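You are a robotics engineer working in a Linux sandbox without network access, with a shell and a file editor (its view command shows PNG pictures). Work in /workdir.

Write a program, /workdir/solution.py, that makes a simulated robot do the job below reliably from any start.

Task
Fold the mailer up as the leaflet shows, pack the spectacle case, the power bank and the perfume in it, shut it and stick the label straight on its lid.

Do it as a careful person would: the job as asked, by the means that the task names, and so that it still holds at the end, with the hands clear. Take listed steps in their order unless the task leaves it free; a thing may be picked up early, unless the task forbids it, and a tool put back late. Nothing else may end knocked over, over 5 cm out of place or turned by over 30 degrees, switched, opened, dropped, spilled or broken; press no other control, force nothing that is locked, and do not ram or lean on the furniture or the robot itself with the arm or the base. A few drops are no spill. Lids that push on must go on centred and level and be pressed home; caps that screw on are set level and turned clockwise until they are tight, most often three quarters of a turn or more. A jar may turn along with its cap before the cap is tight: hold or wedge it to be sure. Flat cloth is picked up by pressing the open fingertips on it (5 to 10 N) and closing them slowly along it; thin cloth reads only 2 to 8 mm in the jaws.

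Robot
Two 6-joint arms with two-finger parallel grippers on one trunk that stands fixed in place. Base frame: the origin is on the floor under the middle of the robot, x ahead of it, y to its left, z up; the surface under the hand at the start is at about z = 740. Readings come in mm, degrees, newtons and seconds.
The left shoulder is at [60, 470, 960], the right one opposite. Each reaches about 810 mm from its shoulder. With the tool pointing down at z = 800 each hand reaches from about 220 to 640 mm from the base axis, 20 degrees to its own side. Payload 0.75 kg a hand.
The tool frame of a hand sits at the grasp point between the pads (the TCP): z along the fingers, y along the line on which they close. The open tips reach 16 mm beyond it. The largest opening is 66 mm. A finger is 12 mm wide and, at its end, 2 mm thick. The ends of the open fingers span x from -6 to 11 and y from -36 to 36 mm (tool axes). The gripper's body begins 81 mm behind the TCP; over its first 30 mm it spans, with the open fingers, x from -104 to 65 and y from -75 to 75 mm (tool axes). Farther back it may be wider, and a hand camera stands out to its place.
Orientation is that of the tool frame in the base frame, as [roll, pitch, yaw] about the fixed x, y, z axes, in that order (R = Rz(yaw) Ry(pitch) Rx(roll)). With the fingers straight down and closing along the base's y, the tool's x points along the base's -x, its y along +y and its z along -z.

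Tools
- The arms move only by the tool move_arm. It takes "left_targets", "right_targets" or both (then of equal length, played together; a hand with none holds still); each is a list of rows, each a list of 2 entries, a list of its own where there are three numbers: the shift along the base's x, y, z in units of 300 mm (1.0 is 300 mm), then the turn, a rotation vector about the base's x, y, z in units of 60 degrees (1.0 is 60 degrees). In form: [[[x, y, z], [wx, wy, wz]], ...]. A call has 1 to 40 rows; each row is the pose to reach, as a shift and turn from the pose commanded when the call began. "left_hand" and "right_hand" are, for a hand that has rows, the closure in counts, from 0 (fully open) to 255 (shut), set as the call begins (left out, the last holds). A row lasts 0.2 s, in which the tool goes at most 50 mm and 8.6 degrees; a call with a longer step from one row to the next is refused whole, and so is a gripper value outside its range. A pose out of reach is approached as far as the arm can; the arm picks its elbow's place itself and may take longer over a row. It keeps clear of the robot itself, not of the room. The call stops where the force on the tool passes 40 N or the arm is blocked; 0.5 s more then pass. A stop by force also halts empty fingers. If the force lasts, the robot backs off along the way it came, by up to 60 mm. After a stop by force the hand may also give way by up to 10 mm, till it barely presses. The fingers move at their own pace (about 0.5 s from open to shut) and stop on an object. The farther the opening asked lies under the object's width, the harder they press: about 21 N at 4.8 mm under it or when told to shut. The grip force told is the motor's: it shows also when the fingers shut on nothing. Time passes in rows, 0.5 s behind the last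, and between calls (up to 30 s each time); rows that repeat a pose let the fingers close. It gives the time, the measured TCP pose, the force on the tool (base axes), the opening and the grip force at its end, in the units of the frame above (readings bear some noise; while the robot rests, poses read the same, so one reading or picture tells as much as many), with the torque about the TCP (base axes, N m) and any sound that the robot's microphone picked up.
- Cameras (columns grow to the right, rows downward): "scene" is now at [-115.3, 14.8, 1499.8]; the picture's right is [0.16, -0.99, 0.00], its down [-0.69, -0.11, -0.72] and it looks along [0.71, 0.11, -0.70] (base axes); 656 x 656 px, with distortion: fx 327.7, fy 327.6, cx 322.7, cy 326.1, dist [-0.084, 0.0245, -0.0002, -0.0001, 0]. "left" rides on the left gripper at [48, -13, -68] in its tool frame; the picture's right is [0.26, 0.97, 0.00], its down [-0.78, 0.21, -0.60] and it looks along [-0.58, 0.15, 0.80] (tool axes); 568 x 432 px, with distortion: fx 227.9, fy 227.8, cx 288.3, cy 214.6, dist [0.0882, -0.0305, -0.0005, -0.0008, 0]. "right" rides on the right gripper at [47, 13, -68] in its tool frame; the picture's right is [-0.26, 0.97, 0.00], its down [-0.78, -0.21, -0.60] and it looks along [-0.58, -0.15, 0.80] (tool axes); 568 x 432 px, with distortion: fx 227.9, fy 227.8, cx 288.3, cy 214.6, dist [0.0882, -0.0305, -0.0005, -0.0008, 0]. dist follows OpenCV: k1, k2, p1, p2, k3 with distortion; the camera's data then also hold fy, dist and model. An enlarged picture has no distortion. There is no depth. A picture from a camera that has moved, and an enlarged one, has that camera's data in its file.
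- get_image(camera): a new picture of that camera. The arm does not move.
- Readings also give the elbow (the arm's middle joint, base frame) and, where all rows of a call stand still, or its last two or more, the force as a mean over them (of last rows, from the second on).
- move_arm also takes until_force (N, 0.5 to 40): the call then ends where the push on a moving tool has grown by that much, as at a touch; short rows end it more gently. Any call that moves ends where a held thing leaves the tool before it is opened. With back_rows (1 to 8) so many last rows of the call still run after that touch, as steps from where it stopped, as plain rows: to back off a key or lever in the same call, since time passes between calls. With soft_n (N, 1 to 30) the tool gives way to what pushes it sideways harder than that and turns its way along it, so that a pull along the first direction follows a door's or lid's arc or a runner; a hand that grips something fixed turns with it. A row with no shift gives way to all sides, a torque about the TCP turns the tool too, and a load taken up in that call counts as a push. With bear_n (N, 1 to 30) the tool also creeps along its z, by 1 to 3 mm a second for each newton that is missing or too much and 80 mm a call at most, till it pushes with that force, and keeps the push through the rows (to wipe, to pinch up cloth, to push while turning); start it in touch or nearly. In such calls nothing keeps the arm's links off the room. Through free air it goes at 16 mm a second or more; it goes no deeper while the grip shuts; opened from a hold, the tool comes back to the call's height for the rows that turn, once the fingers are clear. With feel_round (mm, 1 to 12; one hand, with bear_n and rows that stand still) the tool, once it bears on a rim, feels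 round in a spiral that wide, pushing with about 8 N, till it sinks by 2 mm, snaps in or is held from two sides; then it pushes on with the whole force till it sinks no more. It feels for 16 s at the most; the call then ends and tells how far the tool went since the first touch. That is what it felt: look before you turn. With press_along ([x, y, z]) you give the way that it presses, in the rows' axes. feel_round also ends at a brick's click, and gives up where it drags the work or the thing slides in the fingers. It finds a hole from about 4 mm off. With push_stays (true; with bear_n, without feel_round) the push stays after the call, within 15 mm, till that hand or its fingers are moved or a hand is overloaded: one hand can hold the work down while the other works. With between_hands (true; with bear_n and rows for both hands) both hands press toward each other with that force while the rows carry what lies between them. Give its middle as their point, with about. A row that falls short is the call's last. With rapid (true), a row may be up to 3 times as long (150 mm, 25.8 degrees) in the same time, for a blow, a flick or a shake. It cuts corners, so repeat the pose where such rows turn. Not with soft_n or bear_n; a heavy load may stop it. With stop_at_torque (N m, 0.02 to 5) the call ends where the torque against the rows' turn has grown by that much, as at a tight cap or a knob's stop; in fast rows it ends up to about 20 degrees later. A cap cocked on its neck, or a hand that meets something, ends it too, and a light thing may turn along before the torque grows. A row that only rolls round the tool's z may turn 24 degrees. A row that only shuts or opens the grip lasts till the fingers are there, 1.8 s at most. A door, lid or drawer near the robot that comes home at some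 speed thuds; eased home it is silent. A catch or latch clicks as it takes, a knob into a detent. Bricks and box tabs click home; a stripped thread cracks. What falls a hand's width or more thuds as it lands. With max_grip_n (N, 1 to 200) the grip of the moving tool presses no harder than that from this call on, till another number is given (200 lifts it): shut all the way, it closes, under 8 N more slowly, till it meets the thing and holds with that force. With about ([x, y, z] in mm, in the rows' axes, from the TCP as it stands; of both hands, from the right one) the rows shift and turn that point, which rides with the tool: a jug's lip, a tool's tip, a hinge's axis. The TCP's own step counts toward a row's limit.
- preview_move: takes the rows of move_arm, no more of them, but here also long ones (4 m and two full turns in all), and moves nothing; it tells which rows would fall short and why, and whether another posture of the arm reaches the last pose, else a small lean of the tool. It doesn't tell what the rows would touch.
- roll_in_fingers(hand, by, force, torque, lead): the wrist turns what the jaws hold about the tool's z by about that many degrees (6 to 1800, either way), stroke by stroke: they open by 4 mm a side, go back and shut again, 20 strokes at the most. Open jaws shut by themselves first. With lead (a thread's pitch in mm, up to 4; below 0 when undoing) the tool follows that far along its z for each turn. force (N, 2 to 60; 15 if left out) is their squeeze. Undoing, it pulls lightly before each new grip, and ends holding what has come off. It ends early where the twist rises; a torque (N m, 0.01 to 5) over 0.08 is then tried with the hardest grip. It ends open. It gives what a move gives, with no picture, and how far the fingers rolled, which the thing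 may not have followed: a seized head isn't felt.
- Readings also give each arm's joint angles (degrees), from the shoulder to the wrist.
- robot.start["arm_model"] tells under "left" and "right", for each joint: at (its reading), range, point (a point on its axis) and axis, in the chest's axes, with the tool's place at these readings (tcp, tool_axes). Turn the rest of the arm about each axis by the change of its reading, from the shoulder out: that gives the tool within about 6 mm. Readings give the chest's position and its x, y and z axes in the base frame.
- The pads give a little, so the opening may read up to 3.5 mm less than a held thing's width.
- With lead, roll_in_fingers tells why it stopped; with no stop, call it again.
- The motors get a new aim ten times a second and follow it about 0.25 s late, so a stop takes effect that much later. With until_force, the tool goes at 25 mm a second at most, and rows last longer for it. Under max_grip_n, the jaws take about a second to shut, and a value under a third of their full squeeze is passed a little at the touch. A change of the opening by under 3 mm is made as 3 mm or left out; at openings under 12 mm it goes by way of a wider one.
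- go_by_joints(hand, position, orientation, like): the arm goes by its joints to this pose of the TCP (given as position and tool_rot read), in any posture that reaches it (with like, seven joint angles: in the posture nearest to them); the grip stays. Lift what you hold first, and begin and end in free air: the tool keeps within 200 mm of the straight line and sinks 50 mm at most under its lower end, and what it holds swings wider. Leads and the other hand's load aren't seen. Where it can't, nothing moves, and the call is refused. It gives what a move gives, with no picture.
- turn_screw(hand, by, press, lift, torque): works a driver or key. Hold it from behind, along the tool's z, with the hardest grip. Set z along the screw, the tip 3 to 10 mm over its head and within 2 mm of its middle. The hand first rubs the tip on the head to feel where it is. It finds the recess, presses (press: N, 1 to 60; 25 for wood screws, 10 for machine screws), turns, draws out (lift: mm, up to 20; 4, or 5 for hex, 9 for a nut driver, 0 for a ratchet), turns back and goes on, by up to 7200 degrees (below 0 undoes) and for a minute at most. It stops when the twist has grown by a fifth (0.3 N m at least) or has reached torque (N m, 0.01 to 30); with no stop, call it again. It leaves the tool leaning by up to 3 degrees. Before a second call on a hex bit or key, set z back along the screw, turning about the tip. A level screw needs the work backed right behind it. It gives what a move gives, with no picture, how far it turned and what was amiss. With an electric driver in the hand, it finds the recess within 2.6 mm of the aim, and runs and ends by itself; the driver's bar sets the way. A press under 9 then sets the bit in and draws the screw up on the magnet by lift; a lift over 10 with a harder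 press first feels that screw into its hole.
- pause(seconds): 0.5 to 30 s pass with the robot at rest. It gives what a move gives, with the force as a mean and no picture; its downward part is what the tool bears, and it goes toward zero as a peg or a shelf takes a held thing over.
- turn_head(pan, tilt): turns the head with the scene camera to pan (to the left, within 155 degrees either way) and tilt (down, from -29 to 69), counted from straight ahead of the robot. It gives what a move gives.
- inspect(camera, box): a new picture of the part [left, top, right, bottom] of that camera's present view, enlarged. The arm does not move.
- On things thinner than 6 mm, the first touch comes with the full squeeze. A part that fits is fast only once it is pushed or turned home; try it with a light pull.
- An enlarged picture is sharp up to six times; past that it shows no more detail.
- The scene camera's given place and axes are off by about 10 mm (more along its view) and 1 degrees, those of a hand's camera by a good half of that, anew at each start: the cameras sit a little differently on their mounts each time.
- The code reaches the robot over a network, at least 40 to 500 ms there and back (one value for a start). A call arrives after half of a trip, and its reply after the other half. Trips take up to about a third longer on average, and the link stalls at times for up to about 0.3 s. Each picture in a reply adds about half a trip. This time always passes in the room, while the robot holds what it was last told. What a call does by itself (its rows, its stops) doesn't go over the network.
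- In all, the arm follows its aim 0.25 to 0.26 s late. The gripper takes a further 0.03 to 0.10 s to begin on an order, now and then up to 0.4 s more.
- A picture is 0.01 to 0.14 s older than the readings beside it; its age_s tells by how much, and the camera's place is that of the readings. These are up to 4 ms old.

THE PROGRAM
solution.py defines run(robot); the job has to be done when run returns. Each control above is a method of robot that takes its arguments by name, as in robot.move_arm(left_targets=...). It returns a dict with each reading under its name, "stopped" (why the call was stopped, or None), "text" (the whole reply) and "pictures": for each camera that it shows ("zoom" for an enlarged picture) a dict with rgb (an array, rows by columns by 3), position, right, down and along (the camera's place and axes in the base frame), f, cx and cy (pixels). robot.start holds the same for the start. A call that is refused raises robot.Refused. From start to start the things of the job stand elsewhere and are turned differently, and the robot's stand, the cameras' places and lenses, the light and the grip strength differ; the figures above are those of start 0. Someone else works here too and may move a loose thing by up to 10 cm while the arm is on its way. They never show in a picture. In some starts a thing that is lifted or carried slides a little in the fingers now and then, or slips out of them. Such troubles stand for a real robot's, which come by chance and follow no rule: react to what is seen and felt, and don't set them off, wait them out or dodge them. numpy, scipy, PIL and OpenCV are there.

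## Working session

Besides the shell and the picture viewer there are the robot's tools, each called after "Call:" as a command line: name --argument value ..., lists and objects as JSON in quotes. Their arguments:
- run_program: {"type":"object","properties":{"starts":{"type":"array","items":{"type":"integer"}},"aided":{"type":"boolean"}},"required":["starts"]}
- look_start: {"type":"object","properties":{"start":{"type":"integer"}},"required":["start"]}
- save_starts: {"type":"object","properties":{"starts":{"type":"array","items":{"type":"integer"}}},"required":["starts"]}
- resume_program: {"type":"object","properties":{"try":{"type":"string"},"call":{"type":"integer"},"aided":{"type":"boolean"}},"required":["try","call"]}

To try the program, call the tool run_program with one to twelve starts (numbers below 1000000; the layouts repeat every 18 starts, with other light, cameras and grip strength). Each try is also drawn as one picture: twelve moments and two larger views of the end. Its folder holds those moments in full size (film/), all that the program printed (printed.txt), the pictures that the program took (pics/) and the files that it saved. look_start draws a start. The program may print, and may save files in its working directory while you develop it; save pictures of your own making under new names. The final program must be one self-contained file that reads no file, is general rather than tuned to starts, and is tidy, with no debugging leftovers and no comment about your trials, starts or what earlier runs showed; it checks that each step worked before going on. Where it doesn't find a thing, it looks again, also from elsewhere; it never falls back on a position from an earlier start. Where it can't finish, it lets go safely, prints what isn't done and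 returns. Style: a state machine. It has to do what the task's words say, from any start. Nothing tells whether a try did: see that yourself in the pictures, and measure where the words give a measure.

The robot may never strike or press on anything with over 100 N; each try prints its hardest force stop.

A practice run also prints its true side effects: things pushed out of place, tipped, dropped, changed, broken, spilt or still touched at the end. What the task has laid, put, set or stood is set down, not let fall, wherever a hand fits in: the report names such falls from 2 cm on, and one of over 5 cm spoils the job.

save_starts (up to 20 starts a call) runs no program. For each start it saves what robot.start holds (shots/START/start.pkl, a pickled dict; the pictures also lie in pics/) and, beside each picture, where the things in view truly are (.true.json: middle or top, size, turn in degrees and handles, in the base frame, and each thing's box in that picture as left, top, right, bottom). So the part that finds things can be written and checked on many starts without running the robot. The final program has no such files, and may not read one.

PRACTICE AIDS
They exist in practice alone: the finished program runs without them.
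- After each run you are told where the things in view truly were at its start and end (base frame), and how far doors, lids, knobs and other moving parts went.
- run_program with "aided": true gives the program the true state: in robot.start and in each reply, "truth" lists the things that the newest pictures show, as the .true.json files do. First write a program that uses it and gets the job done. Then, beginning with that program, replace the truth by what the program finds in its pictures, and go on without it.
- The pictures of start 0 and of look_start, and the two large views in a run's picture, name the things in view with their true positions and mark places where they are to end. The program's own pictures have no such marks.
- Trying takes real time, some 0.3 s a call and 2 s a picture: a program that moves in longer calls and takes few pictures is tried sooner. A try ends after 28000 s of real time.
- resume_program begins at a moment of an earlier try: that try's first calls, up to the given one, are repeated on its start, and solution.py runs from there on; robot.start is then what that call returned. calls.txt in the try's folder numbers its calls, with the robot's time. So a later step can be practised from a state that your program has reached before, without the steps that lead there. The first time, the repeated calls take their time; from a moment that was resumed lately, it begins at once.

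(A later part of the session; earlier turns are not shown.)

View /workdir/pics/v.png

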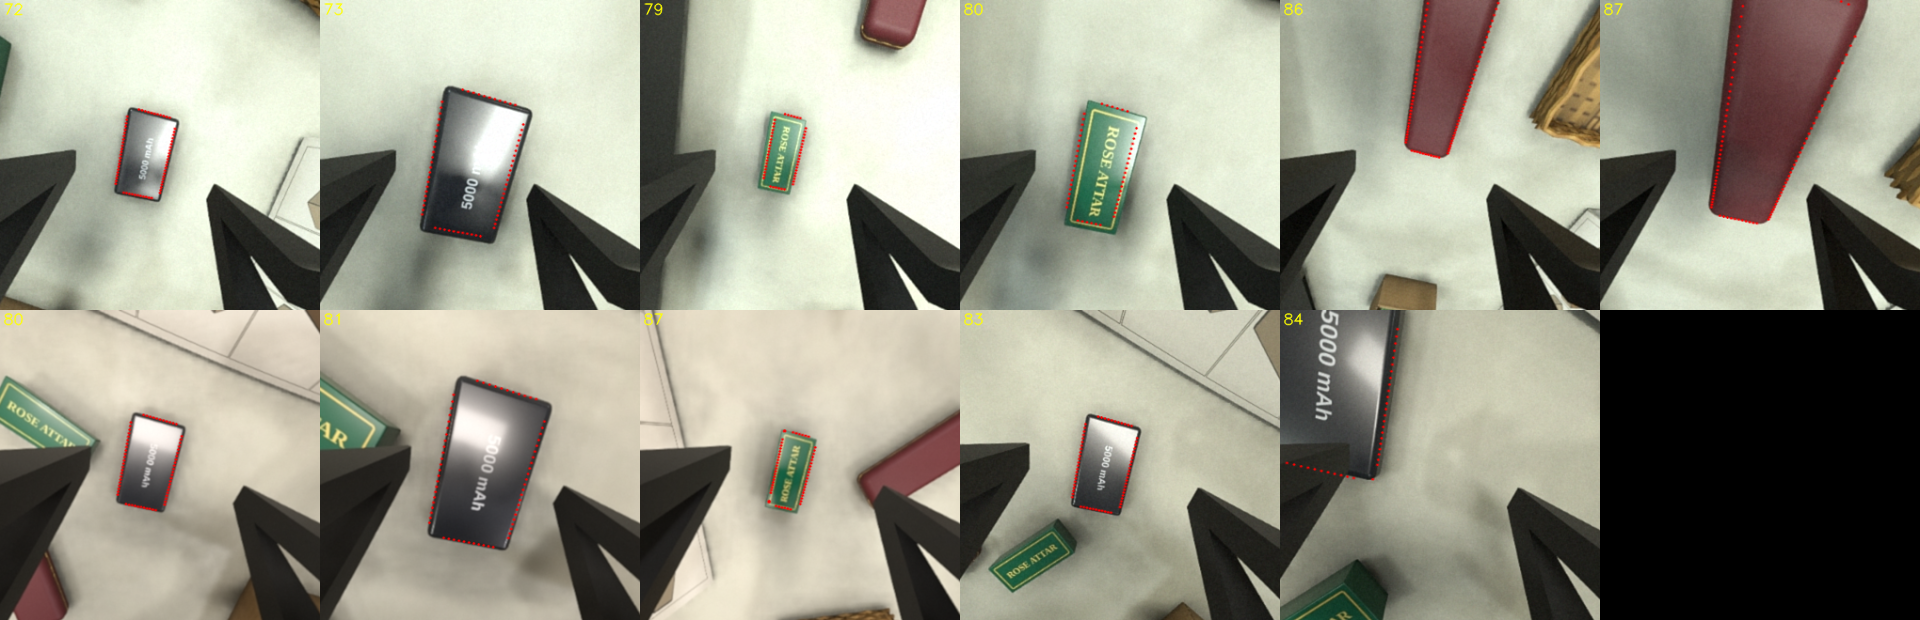

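```bash
cd /workdir/dev && wc -l core.py see.py model.py goods.py shape.py hand.py job0.py fold.py pack.py shut.py label.py job.py dbg.py dev_st.py cfg.py main.py && cat b.sh && cat core.py
```

```text
   384 core.py
   235 see.py
    31 model.py
    90 goods.py
   158 shape.py
    54 hand.py
    93 job0.py
   365 fold.py
    92 pack.py
    99 shut.py
   202 label.py
   196 job.py
    71 dbg.py
    21 dev_st.py
     2 cfg.py
    26 main.py
  2119 total
#!/bin/bash
# b.sh [RUN ckname startN]
cd /workdir/dev; CK="$*" ./mk.sh core.py see.py model.py goods.py shape.py hand.py job0.py fold.py pack.py shut.py label.py job.py dbg.py dev_st.py cfg.py main.py
"""Folds the mailer, packs it, shuts it and labels it."""
import re
from collections import Counter, namedtuple
from functools import partial
from itertools import product, takewhile

import cv2
import numpy as np
from scipy.ndimage import map_coordinates
from scipy.optimize import least_squares
from scipy.spatial.transform import Rotation

HANDS = ("left", "right")
SIDE = {"left": 1, "right": -1}
OTHER = {"left": "right", "right": "left"}
TABLE = 740.0
UP = np.array([0.0, 0.0, 1.0])
DOWN = np.diag([-1.0, 1.0, -1.0])
OPEN, SHUT = 66.0, 0.0
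TRIES = 3


class Trouble(Exception):
    """A step did not work."""


class Halt(Trouble):
    """A move was stopped or fell short."""


def require(condition, complaint):
    if not condition:
        raise Trouble(complaint)


# ---------------------------------------------------------------- geometry

def vec(*values):
    return np.array(values, float)


def unit(v):
    v = np.asarray(v, float)
    return v / np.linalg.norm(v)


def rot(v):
    """Rotation matrix of a rotation vector in degrees."""
    return cv2.Rodrigues(np.radians(np.asarray(v, float)))[0]


def rotvec(R):
    return np.degrees(Rotation.from_matrix(R).as_rotvec())


def Rx(a):
    c, s = np.cos(np.radians(a)), np.sin(np.radians(a))
    return np.array([[1, 0, 0], [0, c, -s], [0, s, c]])


def Ry(a):
    c, s = np.cos(np.radians(a)), np.sin(np.radians(a))
    return np.array([[c, 0, s], [0, 1, 0], [-s, 0, c]])


def Rz(a):
    c, s = np.cos(np.radians(a)), np.sin(np.radians(a))
    return np.array([[c, -s, 0], [s, c, 0], [0, 0, 1]])


def wrap(a, period=360.0):
    return (a + period / 2) % period - period / 2


def leaning(heading, lean, roll=0.0):
    """Tool axes with the fingers leaning from straight down toward a heading; at roll 0 the jaws are level."""
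    return Rz(heading) @ Ry(-lean) @ DOWN @ Rz(roll)


def axes(along, closing):
    """Tool axes from the way that the fingers point and the way of the tool's y."""
    z = unit(along)
    y = unit(closing - z * (closing @ z))
    return np.column_stack([np.cross(y, z), y, z])


# ---------------------------------------------------------------- arms

UPPER_ARM, FOREARM, HAND_LENGTH = vec(59.55, 0, 300), 300.0, 199.75
JOINT_RANGE = np.array([[-175, 175], [-104, 70], [2, 178], [-175, 175], [-105, 126], [-175, 175]], float)
JOINT_LAG = vec(0.1, 0.7, 0.4, 0.2, 0.2, 0.22)       # degrees by which a moving joint trails its command
JOINT_GIVE = vec(0.8, 0.215, 0.27, 0.5, 0.27, 1.0)   # degrees by which it gives for each N m
TIP = vec(0, 0, 16)
Row = namedtuple("Row", "aim q way push command")


def shoulder(hand):
    return vec(60, 470 * SIDE[hand], 960)


def links(hand, q):
    """Elbow, wrist, TCP and tool axes of the ideal arm."""
    s = -SIDE[hand]
    upper = Rz(s * q[0]) @ Ry(q[1])
    fore = upper @ Ry(q[2])
    tool = fore @ Rz(s * q[3]) @ Ry(q[4]) @ Rz(s * q[5])
    elbow = shoulder(hand) + upper @ UPPER_ARM
    wrist = elbow + fore[:, 2] * FOREARM
    return elbow, wrist, wrist + tool[:, 2] * HAND_LENGTH, tool


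def solve_joints(hand, p, R, like=None):
    """Joint angles of the ideal arm for a TCP pose, or None where it is too far."""
    s = -SIDE[hand]
    w = p - R[:, 2] * HAND_LENGTH - shoulder(hand)
    out, far, upper = np.hypot(w[0], w[1]), np.linalg.norm(w), np.linalg.norm(UPPER_ARM)
    if not 60 < far < upper + FOREARM:
        return None
    lift = np.arctan2(out, w[2]) - np.arccos((upper ** 2 + far ** 2 - FOREARM ** 2) / (2 * upper * far))
    fore = np.degrees(np.arctan2(out - upper * np.sin(lift), w[2] - upper * np.cos(lift)))
    turn = np.degrees(np.arctan2(w[1], w[0]))
    pitch = np.degrees(lift - np.arctan2(UPPER_ARM[0], UPPER_ARM[2]))
    M = (Rz(turn) @ Ry(fore)).T @ R
    a, b, c = np.degrees([np.arctan2(M[1, 2], M[0, 2]), np.arccos(np.clip(M[2, 2], -1, 1)),
                          np.arctan2(M[2, 1], -M[2, 0])])
    both = [wrap(vec(s * turn, pitch, fore - pitch, s * (a + flip), b * (1 - flip / 90), s * (c + flip)))
            for flip in (0, 180)]
    return both[0] if like is None else min(both, key=lambda q: np.abs(q - like).sum())


def joint_loads(hand, q, push):
    """Torques (N m) about the joints from the arm's weight, and those that make the fingertips exert a force."""
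    elbow, wrist, p, R = links(hand, q)
    s, root = -SIDE[hand], shoulder(hand)
    base = Rz(s * q[0])
    axis = np.array([s * UP, base[:, 1], base[:, 1], s * unit(wrist - elbow),
                     (base @ Ry(q[1] + q[2]) @ Rz(s * q[3]))[:, 1], s * R[:, 2]])
    origin = np.array([root, root, elbow, wrist, wrist, wrist])
    masses = ((0.8, root + 0.7 * (elbow - root), 2), (0.75, elbow + 0.55 * (wrist - elbow), 3),
              (0.75, wrist + R @ vec(-8, 0, 95), 6))
    weight = sum(-9.81e-3 * kg * np.cross(axis, at - origin)[:, 2] * (np.arange(6) < joints) for kg, at, joints in masses)
    return weight, np.cross(axis, p + R @ TIP - origin) @ push / 1000


class Arm:
    """One arm's readings, its commanded pose and the errors that lie between its readings and the truth."""

    def __init__(self, hand):
        self.hand = hand
        self.errors = np.zeros(17)      # joint zeros (6), shoulder shift (3) and tilt (2), camera shift (3) and turn (3)
        self.way = np.zeros(6)          # the way that each joint went last, -1 to 1
        self.sag = vec(0, 0.17, 0.17, 0.7, 0.6, 0)      # degrees by which a joint sinks for each N m of weight
        self.trim = np.zeros(3)
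        self.push = np.zeros(3)         # the force that the fingertips are told to exert
        self.opening = OPEN
        self.read = self.q = self.force = self.gap = self.commanded = self.aim = self.aim_q = None

    def take(self, reply):
        R = Rotation.from_euler("xyz", reply[self.hand + "_tool_rot"], degrees=True).as_matrix()
        self.read = np.array(reply[self.hand + "_position"], float), R
        told = np.delete(np.array(reply[self.hand + "_joint angles"], float), 2)
        exact = solve_joints(self.hand, *self.read, like=told)
        self.q = exact if exact is not None and np.abs(exact - told).max() < 0.4 else told
        self.force = np.array(reply[self.hand + "_force"], float)
        self.gap = reply[self.hand + "_finger_gap"]

    def pose(self, q=None, errors=None):
        """The true TCP pose at these readings."""
        e = self.errors if errors is None else errors
        p, R = links(self.hand, (self.q if q is None else q) + e[:6])[2:]
        tilt, root = rot([e[9], e[10], 0]), shoulder(self.hand)
        return root + e[6:9] + tilt @ (p - root), tilt @ R

    def point(self, offset=TIP):
        p, R = self.pose()
        return p + R @ offset

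    def readings_for(self, p, R, like=None):
        """The joint readings at which the TCP truly has this pose, or None."""
        e, root = self.errors, shoulder(self.hand)
        tilt = rot([e[9], e[10], 0])
        q = solve_joints(self.hand, root + tilt.T @ (p - e[6:9] - root), tilt.T @ R, like)
        return None if q is None else q - e[:6]

    def command_for(self, q, way, push):
        """The pose to command so that the joints come to these readings."""
        weight, load = joint_loads(self.hand, q, push)
        return links(self.hand, q + way * JOINT_LAG - weight * self.sag + load * JOINT_GIVE)[2:]

    def row(self):
        return Row(self.aim, self.aim_q, self.way, self.push, self.commanded)

    def row_after(self, last, aim, push):
        q = self.readings_for(aim[0] + self.trim, aim[1], last.q)
        if q is None or np.abs(q - last.q).max() > 60 or (np.abs(q - JOINT_RANGE.mean(1)) > np.ptp(JOINT_RANGE, axis=1) / 2 - 2).any():
            raise Trouble(f"the {self.hand} hand does not reach")
        strain = joint_loads(self.hand, q, push - last.push)[1] * JOINT_GIVE
        way = np.clip(last.way + (q - last.q + strain) / 0.25, -1, 1)
        return Row(aim, q, way, push, self.command_for(q, way, push))

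    def start_over(self):
        """Aims at where the tool is, as the robot does after a stop."""
        self.commanded, self.aim, self.aim_q = self.read, self.pose(), self.q
        self.way, self.trim, self.push = np.zeros(6), np.zeros(3), np.zeros(3)

    def learn_sag(self):
        """After a move through free air, learns from where the shoulder and the elbow came to rest."""
        weight = joint_loads(self.hand, self.q, np.zeros(3))[0]
        for joint in (1, 2):
            if abs(self.way[joint]) == 1 and weight[joint] > 2:
                self.sag[joint] += 0.3 * np.clip((self.q - self.aim_q)[joint] / weight[joint], -0.2, 0.2)

    def room(self, p, R):
        """How many degrees the joints keep from their ends and from a straight wrist or elbow."""
        q = self.readings_for(p, R)
        if q is None:
            return -99.0
        return min((q - JOINT_RANGE[:, 0]).min(), (JOINT_RANGE[:, 1] - q).min(), q[4] - 8, q[2] - 18, 168 - q[2])


def span(a, b, step, turn):
    """How many steps of these sizes lie between two poses."""
    return max(np.linalg.norm(b[0] - a[0]) / step, np.linalg.norm(rotvec(b[1] @ a[1].T)) / turn)


def between(a, b, t, pivot=np.zeros(3)):
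    """A pose between two, with a point of the tool on a straight line."""
    return pose_at((a[0] + a[1] @ pivot) * (1 - t) + (b[0] + b[1] @ pivot) * t, rot(rotvec(b[1] @ a[1].T) * t) @ a[1], pivot)


def pose_at(point, R, offset=TIP):
    """The TCP pose that puts a point of the tool at a place."""
    return np.asarray(point, float) - R @ offset, R


class Rig:
    """The robot, moved in true poses."""

    def __init__(self, robot):
        self.robot = robot
        self.arms = {hand: Arm(hand) for hand in HANDS}
        self.scene_error = np.zeros(6)
        self.scene = None
        self.clicks = 0
        self.reply = self.take(robot.start)

    def take(self, reply):
        for arm in self.arms.values():
            arm.take(reply)
        self.clicks += sum(line.count("click") for line in reply["text"].splitlines() if line.startswith("heard"))
        self.reply = reply
        return reply

    def jump(self, hand, pose):
        """Goes to a pose through free air by the joints, after which the commanded pose is known."""
        arm = self.arms[hand]
        q = arm.readings_for(*pose)
        p, R = arm.command_for(q, np.zeros(6), np.zeros(3))
        angles = Rotation.from_matrix(R).as_euler("xyz", degrees=True)
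        self.take(self.robot.go_by_joints(hand=hand, position=p.tolist(), orientation=angles.tolist(),
                                          like=np.insert(q, 2, 0).tolist()))
        arm.commanded, arm.aim, arm.aim_q = (p, R), pose, q
        arm.trim, arm.push, arm.way = np.zeros(3), np.zeros(3), np.zeros(6)

    @staticmethod
    def cut(last, row):
        """A row as so many that none is too long for the robot."""
        parts = int(max(span(last[hand].command, row[hand].command, 48, 8.3) for hand in row)) + 1
        return [{hand: row[hand]._replace(command=between(last[hand].command, row[hand].command, n / parts)) for hand in row}
                for n in range(1, parts + 1)]

    def rows_for(self, paths, pushes, step, turn, pivot):
        """Cuts the paths into rows; a row gives for each hand the aim, its readings, way and push, and the command."""
        rows = [{hand: self.arms[hand].row() for hand in paths}]
        for k in range(max(len(path) for path in paths.values())):
            start = rows[-1]
            goals = {hand: path[min(k, len(path) - 1)] for hand, path in paths.items()}
            push = {hand: pushes[hand][min(k, len(pushes[hand]) - 1)] for hand in paths}
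            count = int(np.ceil(max(max(span(start[hand].aim, goal, step, turn), 1,
                                        np.linalg.norm(push[hand] - start[hand].push) / 3)
                                    for hand, goal in goals.items())))
            for t in np.arange(1, count + 1) / count:
                last = rows[-1]
                rows += self.cut(last, {hand: self.arms[hand].row_after(last[hand], between(start[hand].aim, goal, t, pivot),
                                                                        start[hand].push * (1 - t) + push[hand] * t)
                                        for hand, goal in goals.items()})
        return rows[1:]

    def move(self, paths, step=40.0, turn=7.0, rest=0, grip=None, push=None, pivot=TIP, **options):
        """Moves hands along lists of true poses; push gives the force that a hand is to exert, or one for each pose."""
        pushes = {hand: np.atleast_2d((push or {}).get(hand, np.zeros(3))) for hand in paths}
        rows = self.rows_for(paths, pushes, step, turn, pivot)
        for hand, gap in (grip or {}).items():
            self.arms[hand].opening = gap
        self.play(rows + rows[-1:] * rest, **options)

    def play(self, rows, carrying=False, **options):
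        """Sends rows to the robot. Card that springs out of the fingers ends a call; unless a thing is being carried,
        the rows then go on."""
        while rows:
            count = sum(1 for _ in takewhile(lambda row: all(span(self.arms[hand].commanded, row[hand].command, 1e4, 160) < 1
                                                             for hand in row), rows[:40]))
            call, done, rows = dict(options), rows[:count], rows[count:]
            for hand in done[0]:
                p0, R0 = self.arms[hand].commanded
                call[hand + "_targets"] = [[((p - p0) / 300).tolist(), (rotvec(R @ R0.T) / 60).tolist()]
                                           for p, R in (row[hand].command for row in done)]
                call[hand + "_hand"] = round(255 * (1 - self.arms[hand].opening / OPEN))
            reply = self.take(self.robot.move_arm(**call))
            for hand, row in done[-1].items():
                arm = self.arms[hand]
                arm.aim, arm.aim_q, arm.way, arm.push, arm.commanded = row
            stop = reply["stopped"] or ("a hand fell short of its way" if "out of reach" in reply["text"] else None)
            if stop and "left the tool" in stop and not carrying:
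                rows = self.resumed(done[min(count, int(re.search(r"\d+", stop)[0])) - 1:] + rows)
            elif stop:
                for arm in self.arms.values():
                    arm.start_over()
                raise Halt(stop)

    def resumed(self, rows):
        """The rows that lead both hands from where a stop left them back to these rows."""
        rows = [{hand: row.get(hand, arm.row()) for hand, arm in self.arms.items()} for row in rows]
        for arm in self.arms.values():
            arm.commanded = arm.read
        return self.cut({hand: arm.row() for hand, arm in self.arms.items()}, rows[0]) + rows

    def by_joints(self, hand, pose):
        """Poses on the way to a pose on which all joints turn evenly."""
        arm = self.arms[hand]
        q = arm.readings_for(*pose)
        if q is None:
            raise Trouble(f"the {hand} hand does not reach")
        count = int(np.abs(q - arm.aim_q).max() / 12) + 1
        return [arm.pose(arm.aim_q + (q - arm.aim_q) * t) for t in np.arange(1, count + 1) / count]

    def go(self, hand, *poses, **options):
        for name in ("grip", "push"):
            if name in options:
                options[name] = {hand: options[name]}
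        self.move({hand: list(poses)}, **options)

    def shift(self, hand, by, **options):
        p, R = self.arms[hand].aim
        self.go(hand, (p + by, R), **options)

    def grip(self, hand, opening, rest=2, **options):
        self.go(hand, self.arms[hand].aim, grip=opening, rest=rest, **options)

    def miss(self, hand, offset=TIP):
        """By how much a point of the tool falls short of its aim."""
        arm = self.arms[hand]
        return arm.aim[0] + arm.aim[1] @ offset - arm.point(offset)

    def settle(self, hand, offset=TIP, within=0.8, tries=3):
        """Trims the command in free air till the point is at its aim."""
        arm = self.arms[hand]
        for _ in range(tries):
            miss = self.miss(hand, offset)
            if np.linalg.norm(miss) < within:
                break
            arm.trim = np.clip(arm.trim + 0.6 * miss, -6, 6)
            self.go(hand, arm.aim, rest=1)

    def look(self, camera, at=None, half=None):
        """A picture of a camera; with a point and a half width, an enlarged one of what lies round that point."""
        if at is None:
            view = View(self.robot.get_image(camera=camera)["pictures"][camera])
        else:
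            middle = self.scene.project(at)
            size = half * self.scene.focal[0] / ((at - self.scene.pose[0]) @ self.scene.pose[1][:, 2])
            box = np.clip(np.r_[middle - size, middle + size], 0, self.scene.rgb.shape[0]).astype(int)
            view = View(self.robot.inspect(camera=camera, box=box.tolist())["pictures"]["zoom"])
        if camera == "scene":
            view.pose = moved(view.told, self.scene_error)
            if at is None:
                self.scene = view
        else:
            arm = self.arms[camera]
            p, R = arm.read
            view.hand, view.q, view.gap = camera, arm.q, arm.gap
            view.mount = R.T @ (view.told[0] - p), R.T @ view.told[1]
            view.pose = hand_camera(arm, view.q, view.mount)
        return view
```

```bash
cd /workdir/dev && cat job.py job0.py
```

```text
# ---------------------------------------------------------------- the state machine

class Job(Labeller):
    """Each state does one step and checks it. After trouble the hands withdraw and the step is tried anew."""

    def bring_blank(self, goal, *creases):
        """Drags the blank till it lies near a place."""
        for _ in range(3):
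            if np.linalg.norm(self.box.origin - goal.origin) < 22 and abs(self.box.angle - goal.angle) < 5:
                return
            self.drag(goal)
            self.see(*creases)
        raise Trouble("the mailer does not slide")

    def do_lid_edge(self):
        self.bring_blank(Place(315, 0, 20), "lid")
        if self.angles["lid"] + self.angles["back"] < 2.5:
            self.lift_lid()
            self.see("lid")
            require(self.angles["lid"] >= 2.5, "the lid has fallen back flat")

    def do_back_wall(self):
        self.raise_back_wall()
        self.clear()
        self.expect({"back": (36, 70)})

    def do_front_edge(self):
        self.bring_blank(Place(414, 10, -2), "back")
        for _ in range(3):
            if self.angles["front"] >= 6:
                return
            self.lift_front_wall()
            self.see("front", "back")
        require(self.angles["front"] >= 6, "the front wall has fallen back flat")

    def do_front_wall(self):
        self.raise_front_wall()
        self.clear()
        self.angles.update({f"{side} front ear": -45.0 for side in HANDS})
        self.expect({"front": (82, 102)}, "left front ear", "right front ear", "back")

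    def do_front_ear(self, side):
        hand, holder = self.pair(side)
        self.take_front_wall(holder)
        self.fold_front_ear(hand)
        self.expect({f"{side} front ear": (72, 108)}, "back")

    def do_back_ear(self, side):
        hand, holder = self.pair(side)
        self.take_front_wall(holder)
        self.fold_back_ear(hand, self.angles["back"])
        self.expect({f"{side} back ear": (68, 108)}, "back")

    def do_left_flap(self):
        holder, hinge, (point, R) = self.right, Crease((59, 45, 0), (-1, 0, 0), 0), self.wall_grip()
        self.take_front_wall(holder)
        self.carry(holder, (point, R), Place(390, -5, -16))
        self.see("back")
        self.raise_side(self.left, holder, (point, R), (hinge.carry(16, point), hinge.turn(16) @ R), 8)
        self.leave_front_wall(holder)
        self.expect({"left outer": (30, 70), "left top": (15, 70)}, "back")

    def do_left_roll(self):
        holder, rest, heard = self.right, self.angles["back"], self.rig.clicks
        self.take_back_ear(holder, rest)
        self.draw_back_wall(holder, rest, 68)
        self.roll_side(self.left, lambda: self.draw_back_wall(holder, 68, 86))
        self.latch(self.left, heard)
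        self.leave_back_ear(holder)
        self.rolled("left")

    def do_right_flap(self):
        holder, hinge, (point, R) = self.left, Crease((0, 99.4, 0), (0, -1, 0), 0), self.roll_grip()
        self.take_roll(holder)
        self.carry(holder, (point, R), Place(390, 125, 16), 10)
        self.see("back", "lid")
        self.raise_side(self.right, holder, (point, R), (hinge.carry(7, vec(*point)), self.roll_grip(10)[1]), 19)
        self.expect({"right outer": (30, 70), "right top": (15, 70)})

    def do_right_roll(self):
        heard = self.rig.clicks
        self.take_roll(self.left)
        self.carry(self.left, self.roll_grip(), Place(390, 75, 16))
        self.see("right outer", "right top")
        self.roll_side(self.right, lambda: None)
        self.latch(self.right, heard)
        self.leave_roll(self.right)
        self.rolled("right")

    def rolled(self, side):
        self.angles.update({"front": 90.0, "back": 90.0, f"{side} front ear": 90.0, f"{side} back ear": 90.0,
                            f"{side} outer": 90.0, f"{side} top": 85.0, f"{side} inner": 95.0})

    def do_place(self):
        self.take_roll(self.left)
        self.carry(self.left, self.roll_grip(), Place(380, 20, 0), 4)
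        self.leave_roll(self.left)
        self.clear()
        self.expect({"left outer": (80, 100), "right outer": (80, 100)}, "lid")
        self.park(*HANDS)

    def do_pack(self, good):
        self.put_good(good, self.take_good(good))
        self.park("left")
        self.see("lid")

    def do_wing(self, side):
        hand, holder = self.pair(side)
        self.fold_wing(hand, holder, self.angles["lid"])
        self.clear()
        self.expect({f"{side} wing": (78, 108)}, "lid")

    def do_tuck(self):
        self.hold_rim(self.right)
        self.crease_tuck(self.left, self.angles["lid"])
        self.expect({"tuck": (28, 62)})

    def do_shut(self):
        self.hold_rim(self.right)
        self.steer_tuck(self.left, self.angles["lid"], self.angles["tuck"])
        self.right.let_go(130)
        self.holding["right"] = None
        self.clear()
        self.angles["tuck"] = 90.0
        self.expect({"lid": (86, 96)})

    def do_label(self):
        self.park(*HANDS)
        grip = self.peel_label()
        self.lay_label(grip, self.aim_label(grip))
        self.press_label()
        self.park("left")

    def pair(self, side):
        """The hand on a side and the other one."""
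        return self.hands[::SIDE[side]]

    def withdraw(self):
        """Lets go of the mailer and takes both hands away from it."""
        for hand in self.hands:
            p, R = hand.arm.pose()
            hand.arm.trim = np.zeros(3)
            if p[2] < TABLE + 150:
                self.rig.go(hand.name, (p, R))
                self.rig.grip(hand.name, min(OPEN, hand.arm.gap + 20))
                self.rig.go(hand.name, (p - R[:, 2] * 30 + UP * 20, R), step=12)
                hand.rise(150, step=20)
            self.holding[hand.name] = None
        self.clear()

    def states(self):
        """The states by name, in their order: what each does, what to look at after trouble, and where to go on then."""
        return {
            "find the mailer": (self.survey, None, "find the mailer"),
            "calibrate": (self.calibrate, None, "find the mailer"),
            "lift the lid": (self.do_lid_edge, ["lid"], "lift the lid"),
            "raise the back wall": (self.do_back_wall, ["back", "lid"], "lift the lid"),
            "lift the front wall": (self.do_front_edge, ["front", "back"], "lift the front wall"),
            "raise the front wall": (self.do_front_wall, ["front", "back"], "lift the front wall"),
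            **{f"fold the {side} {end} ear": (partial(action, side), [f"{side} {end} ear", "front", "back"], f"fold the {side} {end} ear")
               for side in HANDS[::-1] for end, action in (("front", self.do_front_ear), ("back", self.do_back_ear))},
            "raise the left flap": (self.do_left_flap, ["left outer", "left top", "back"], "raise the left flap"),
            "roll the left wall": (self.do_left_roll, ["back", "left outer", "left top"], "roll the left wall"),
            "raise the right flap": (self.do_right_flap, ["right outer", "right top"], "raise the right flap"),
            "roll the right wall": (self.do_right_roll, ["right outer", "right top"], "roll the right wall"),
            "place the mailer": (self.do_place, ["lid"], "place the mailer"),
            **{f"pack the {good.name}": (partial(self.do_pack, good), ["lid"], f"pack the {good.name}") for good in GOODS},
            **{f"fold the {side} wing": (partial(self.do_wing, side), ["lid"], f"fold the {side} wing") for side in HANDS},
            "fold the tuck": (self.do_tuck, ["lid", "tuck"], "fold the tuck"),
            "shut the lid": (self.do_shut, ["lid", "tuck"], "shut the lid"),
            "stick the label": (self.do_label, [], "stick the label"),
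        }

    def run(self, state="find the mailer"):
        states, troubles = self.states(), Counter()
        order = [*states, "done"]
        while state != "done":
            action, creases, fallback = states[state]
            try:
                self.enter(state)
                action()
                state = order[order.index(state) + 1]
            except (Trouble, self.robot.Refused) as trouble:
                say(f"TROUBLE {state}: {trouble}")
                self.mark('trouble', self.left)
                troubles[state] += 1
                self.withdraw()
                if troubles[state] >= TRIES:
                    print("Not done: " + ", ".join(order[order.index(state):-1]) + f" ({trouble}).")
                    return
                if creases is not None:
                    self.see(*creases)
                state = fallback
        print("The mailer is folded, packed, shut and labelled.")


# ---------------------------------------------------------------- the job

# Where each hand looks at the blank from: fingertip x, y, z by the blank's axes; heading, lean and roll of the left hand.
STATIONS = ((70, 90, 170, -60, 10, -90), (40, 120, 130, -90, 40, -90), (-40, 40, 110, -40, 45, -50),
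            (130, 60, 120, -130, 40, -130), (20, 20, 100, -90, 25, -150), (-30, 180, 110, -60, 20, -40),
            (150, 10, 110, -70, 35, -80), (0, 200, 100, -100, 45, -110), (-60, 0, 120, -20, 30, -110),
            (60, 100, 80, -80, 5, -30))


class Setup:
    """Finds the blank and learns from it where the hands and the cameras truly are."""

    def __init__(self, robot):
        self.robot, self.rig = robot, Rig(robot)
        self.arms = self.rig.arms
        self.box, self.angles = None, dict.fromkeys(WHOLE, 0.0)

    def park(self, *hands):
        self.rig.move({hand: self.rig.by_joints(hand, (vec(270, 440 * SIDE[hand], 1040), DOWN)) for hand in hands})

    def survey(self):
        for hand in HANDS:
            self.rig.jump(hand, self.arms[hand].pose())
        self.park(*HANDS)
        for pan, tilt in ((5, 56), (25, 50), (-20, 50)):
            self.rig.take(self.robot.turn_head(pan=pan, tilt=tilt))
            self.box, score = find_blank(self.rig.look("scene"))
            if score > 0.5:
                return
        raise Trouble("the flat mailer is not in sight")

    def calibrate(self):
        rig, rough, sightings = self.rig, self.box, []
        for hand in HANDS:
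            s, arm, own = SIDE[hand], self.arms[hand], []
            for x, y, z, heading, lean, roll in STATIONS:
                pose = pose_at(self.box.at(x, s * y, z), leaning(s * heading, lean, s * roll))
                if arm.room(*pose) < 8:
                    continue
                rig.go(hand, *rig.by_joints(hand, pose))
                arm.learn_sag()
                view = rig.look(hand)
                if own:
                    sighting = Sighting(view, self.box, (30, 20, 12, 6, 3, 2) if len(own) < 3 else (12, 6, 3, 2))
                else:
                    sighting = Sighting(view, find_blank(view)[0] or self.box, (45, 30, 20, 12, 6, 3, 2))
                if sighting.count < 40:
                    continue
                own.append(sighting)
                self.box, misses = adjust_arms(self.arms, sightings + own, self.box, rough)
                arm.aim = arm.pose(arm.aim_q)
            if len(own) < 5:
                raise Trouble(f"the {hand} hand's camera does not see the mailer well")
            sightings += own
            self.park(hand)
        say('cal', misses)
        for arm in self.arms.values():
            arm.aim = arm.pose(arm.aim_q)
        view = rig.look("scene", self.box.at(90, 0, 0), 290)
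        seen = find_blank(view)[0] or self.box
        pose = self.box.camera_seeing(seen, view.pose)
        view.pose = pose
        by = fit_outline(view, lambda v: view.project(self.box.at(FLAT_EDGES), moved(pose, v)), vec(30, 30, 30, 2, 2, 2),
                         (20, 10, 5, 2))[0]
        pose = moved(pose, by)
        rig.scene_error = np.r_[pose[0] - view.told[0], rotvec(pose[1] @ view.told[1].T)]
        rig.scene.pose = moved(rig.scene.told, rig.scene_error)
        if np.linalg.norm(rig.scene_error[:3]) > 45 or np.linalg.norm(rig.scene_error[3:]) > 4 or np.median(misses) > 2:
            raise Trouble("the cameras do not agree on where the mailer is")

    def see(self, *creases):
        """Measures where the mailer is and how the named creases stand."""
        shape = Shape(self.box, self.angles)
        for margin in (50, 150):
            points = shape.rims(RIM_PANEL >= 0, 0.0)[0]
            low, high = points.min(0), points.max(0)
            seen = Evidence(self.rig.look("scene", (low + high) / 2, max(180, (high - low).max() / 2) + margin))
            shape = seen.measure(shape, creases)
            self.seen(shape, creases, seen.misfit(shape))
            if seen.misfit(shape) < 0.1:
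                self.box, self.angles = shape.place, shape.angles
                return
        raise Trouble("the mailer does not look as it should")

    def expect(self, limits, *creases):
        """Checks by sight that creases stand within limits, and measures others along with them."""
        self.angles.update({name: np.mean(limit) for name, limit in limits.items()})
        self.see(*limits, *creases)
        for name, (low, high) in limits.items():
            if not low <= self.angles[name] <= high:
                raise Trouble(f"the {name} crease stands at {self.angles[name]:.0f} degrees")
```

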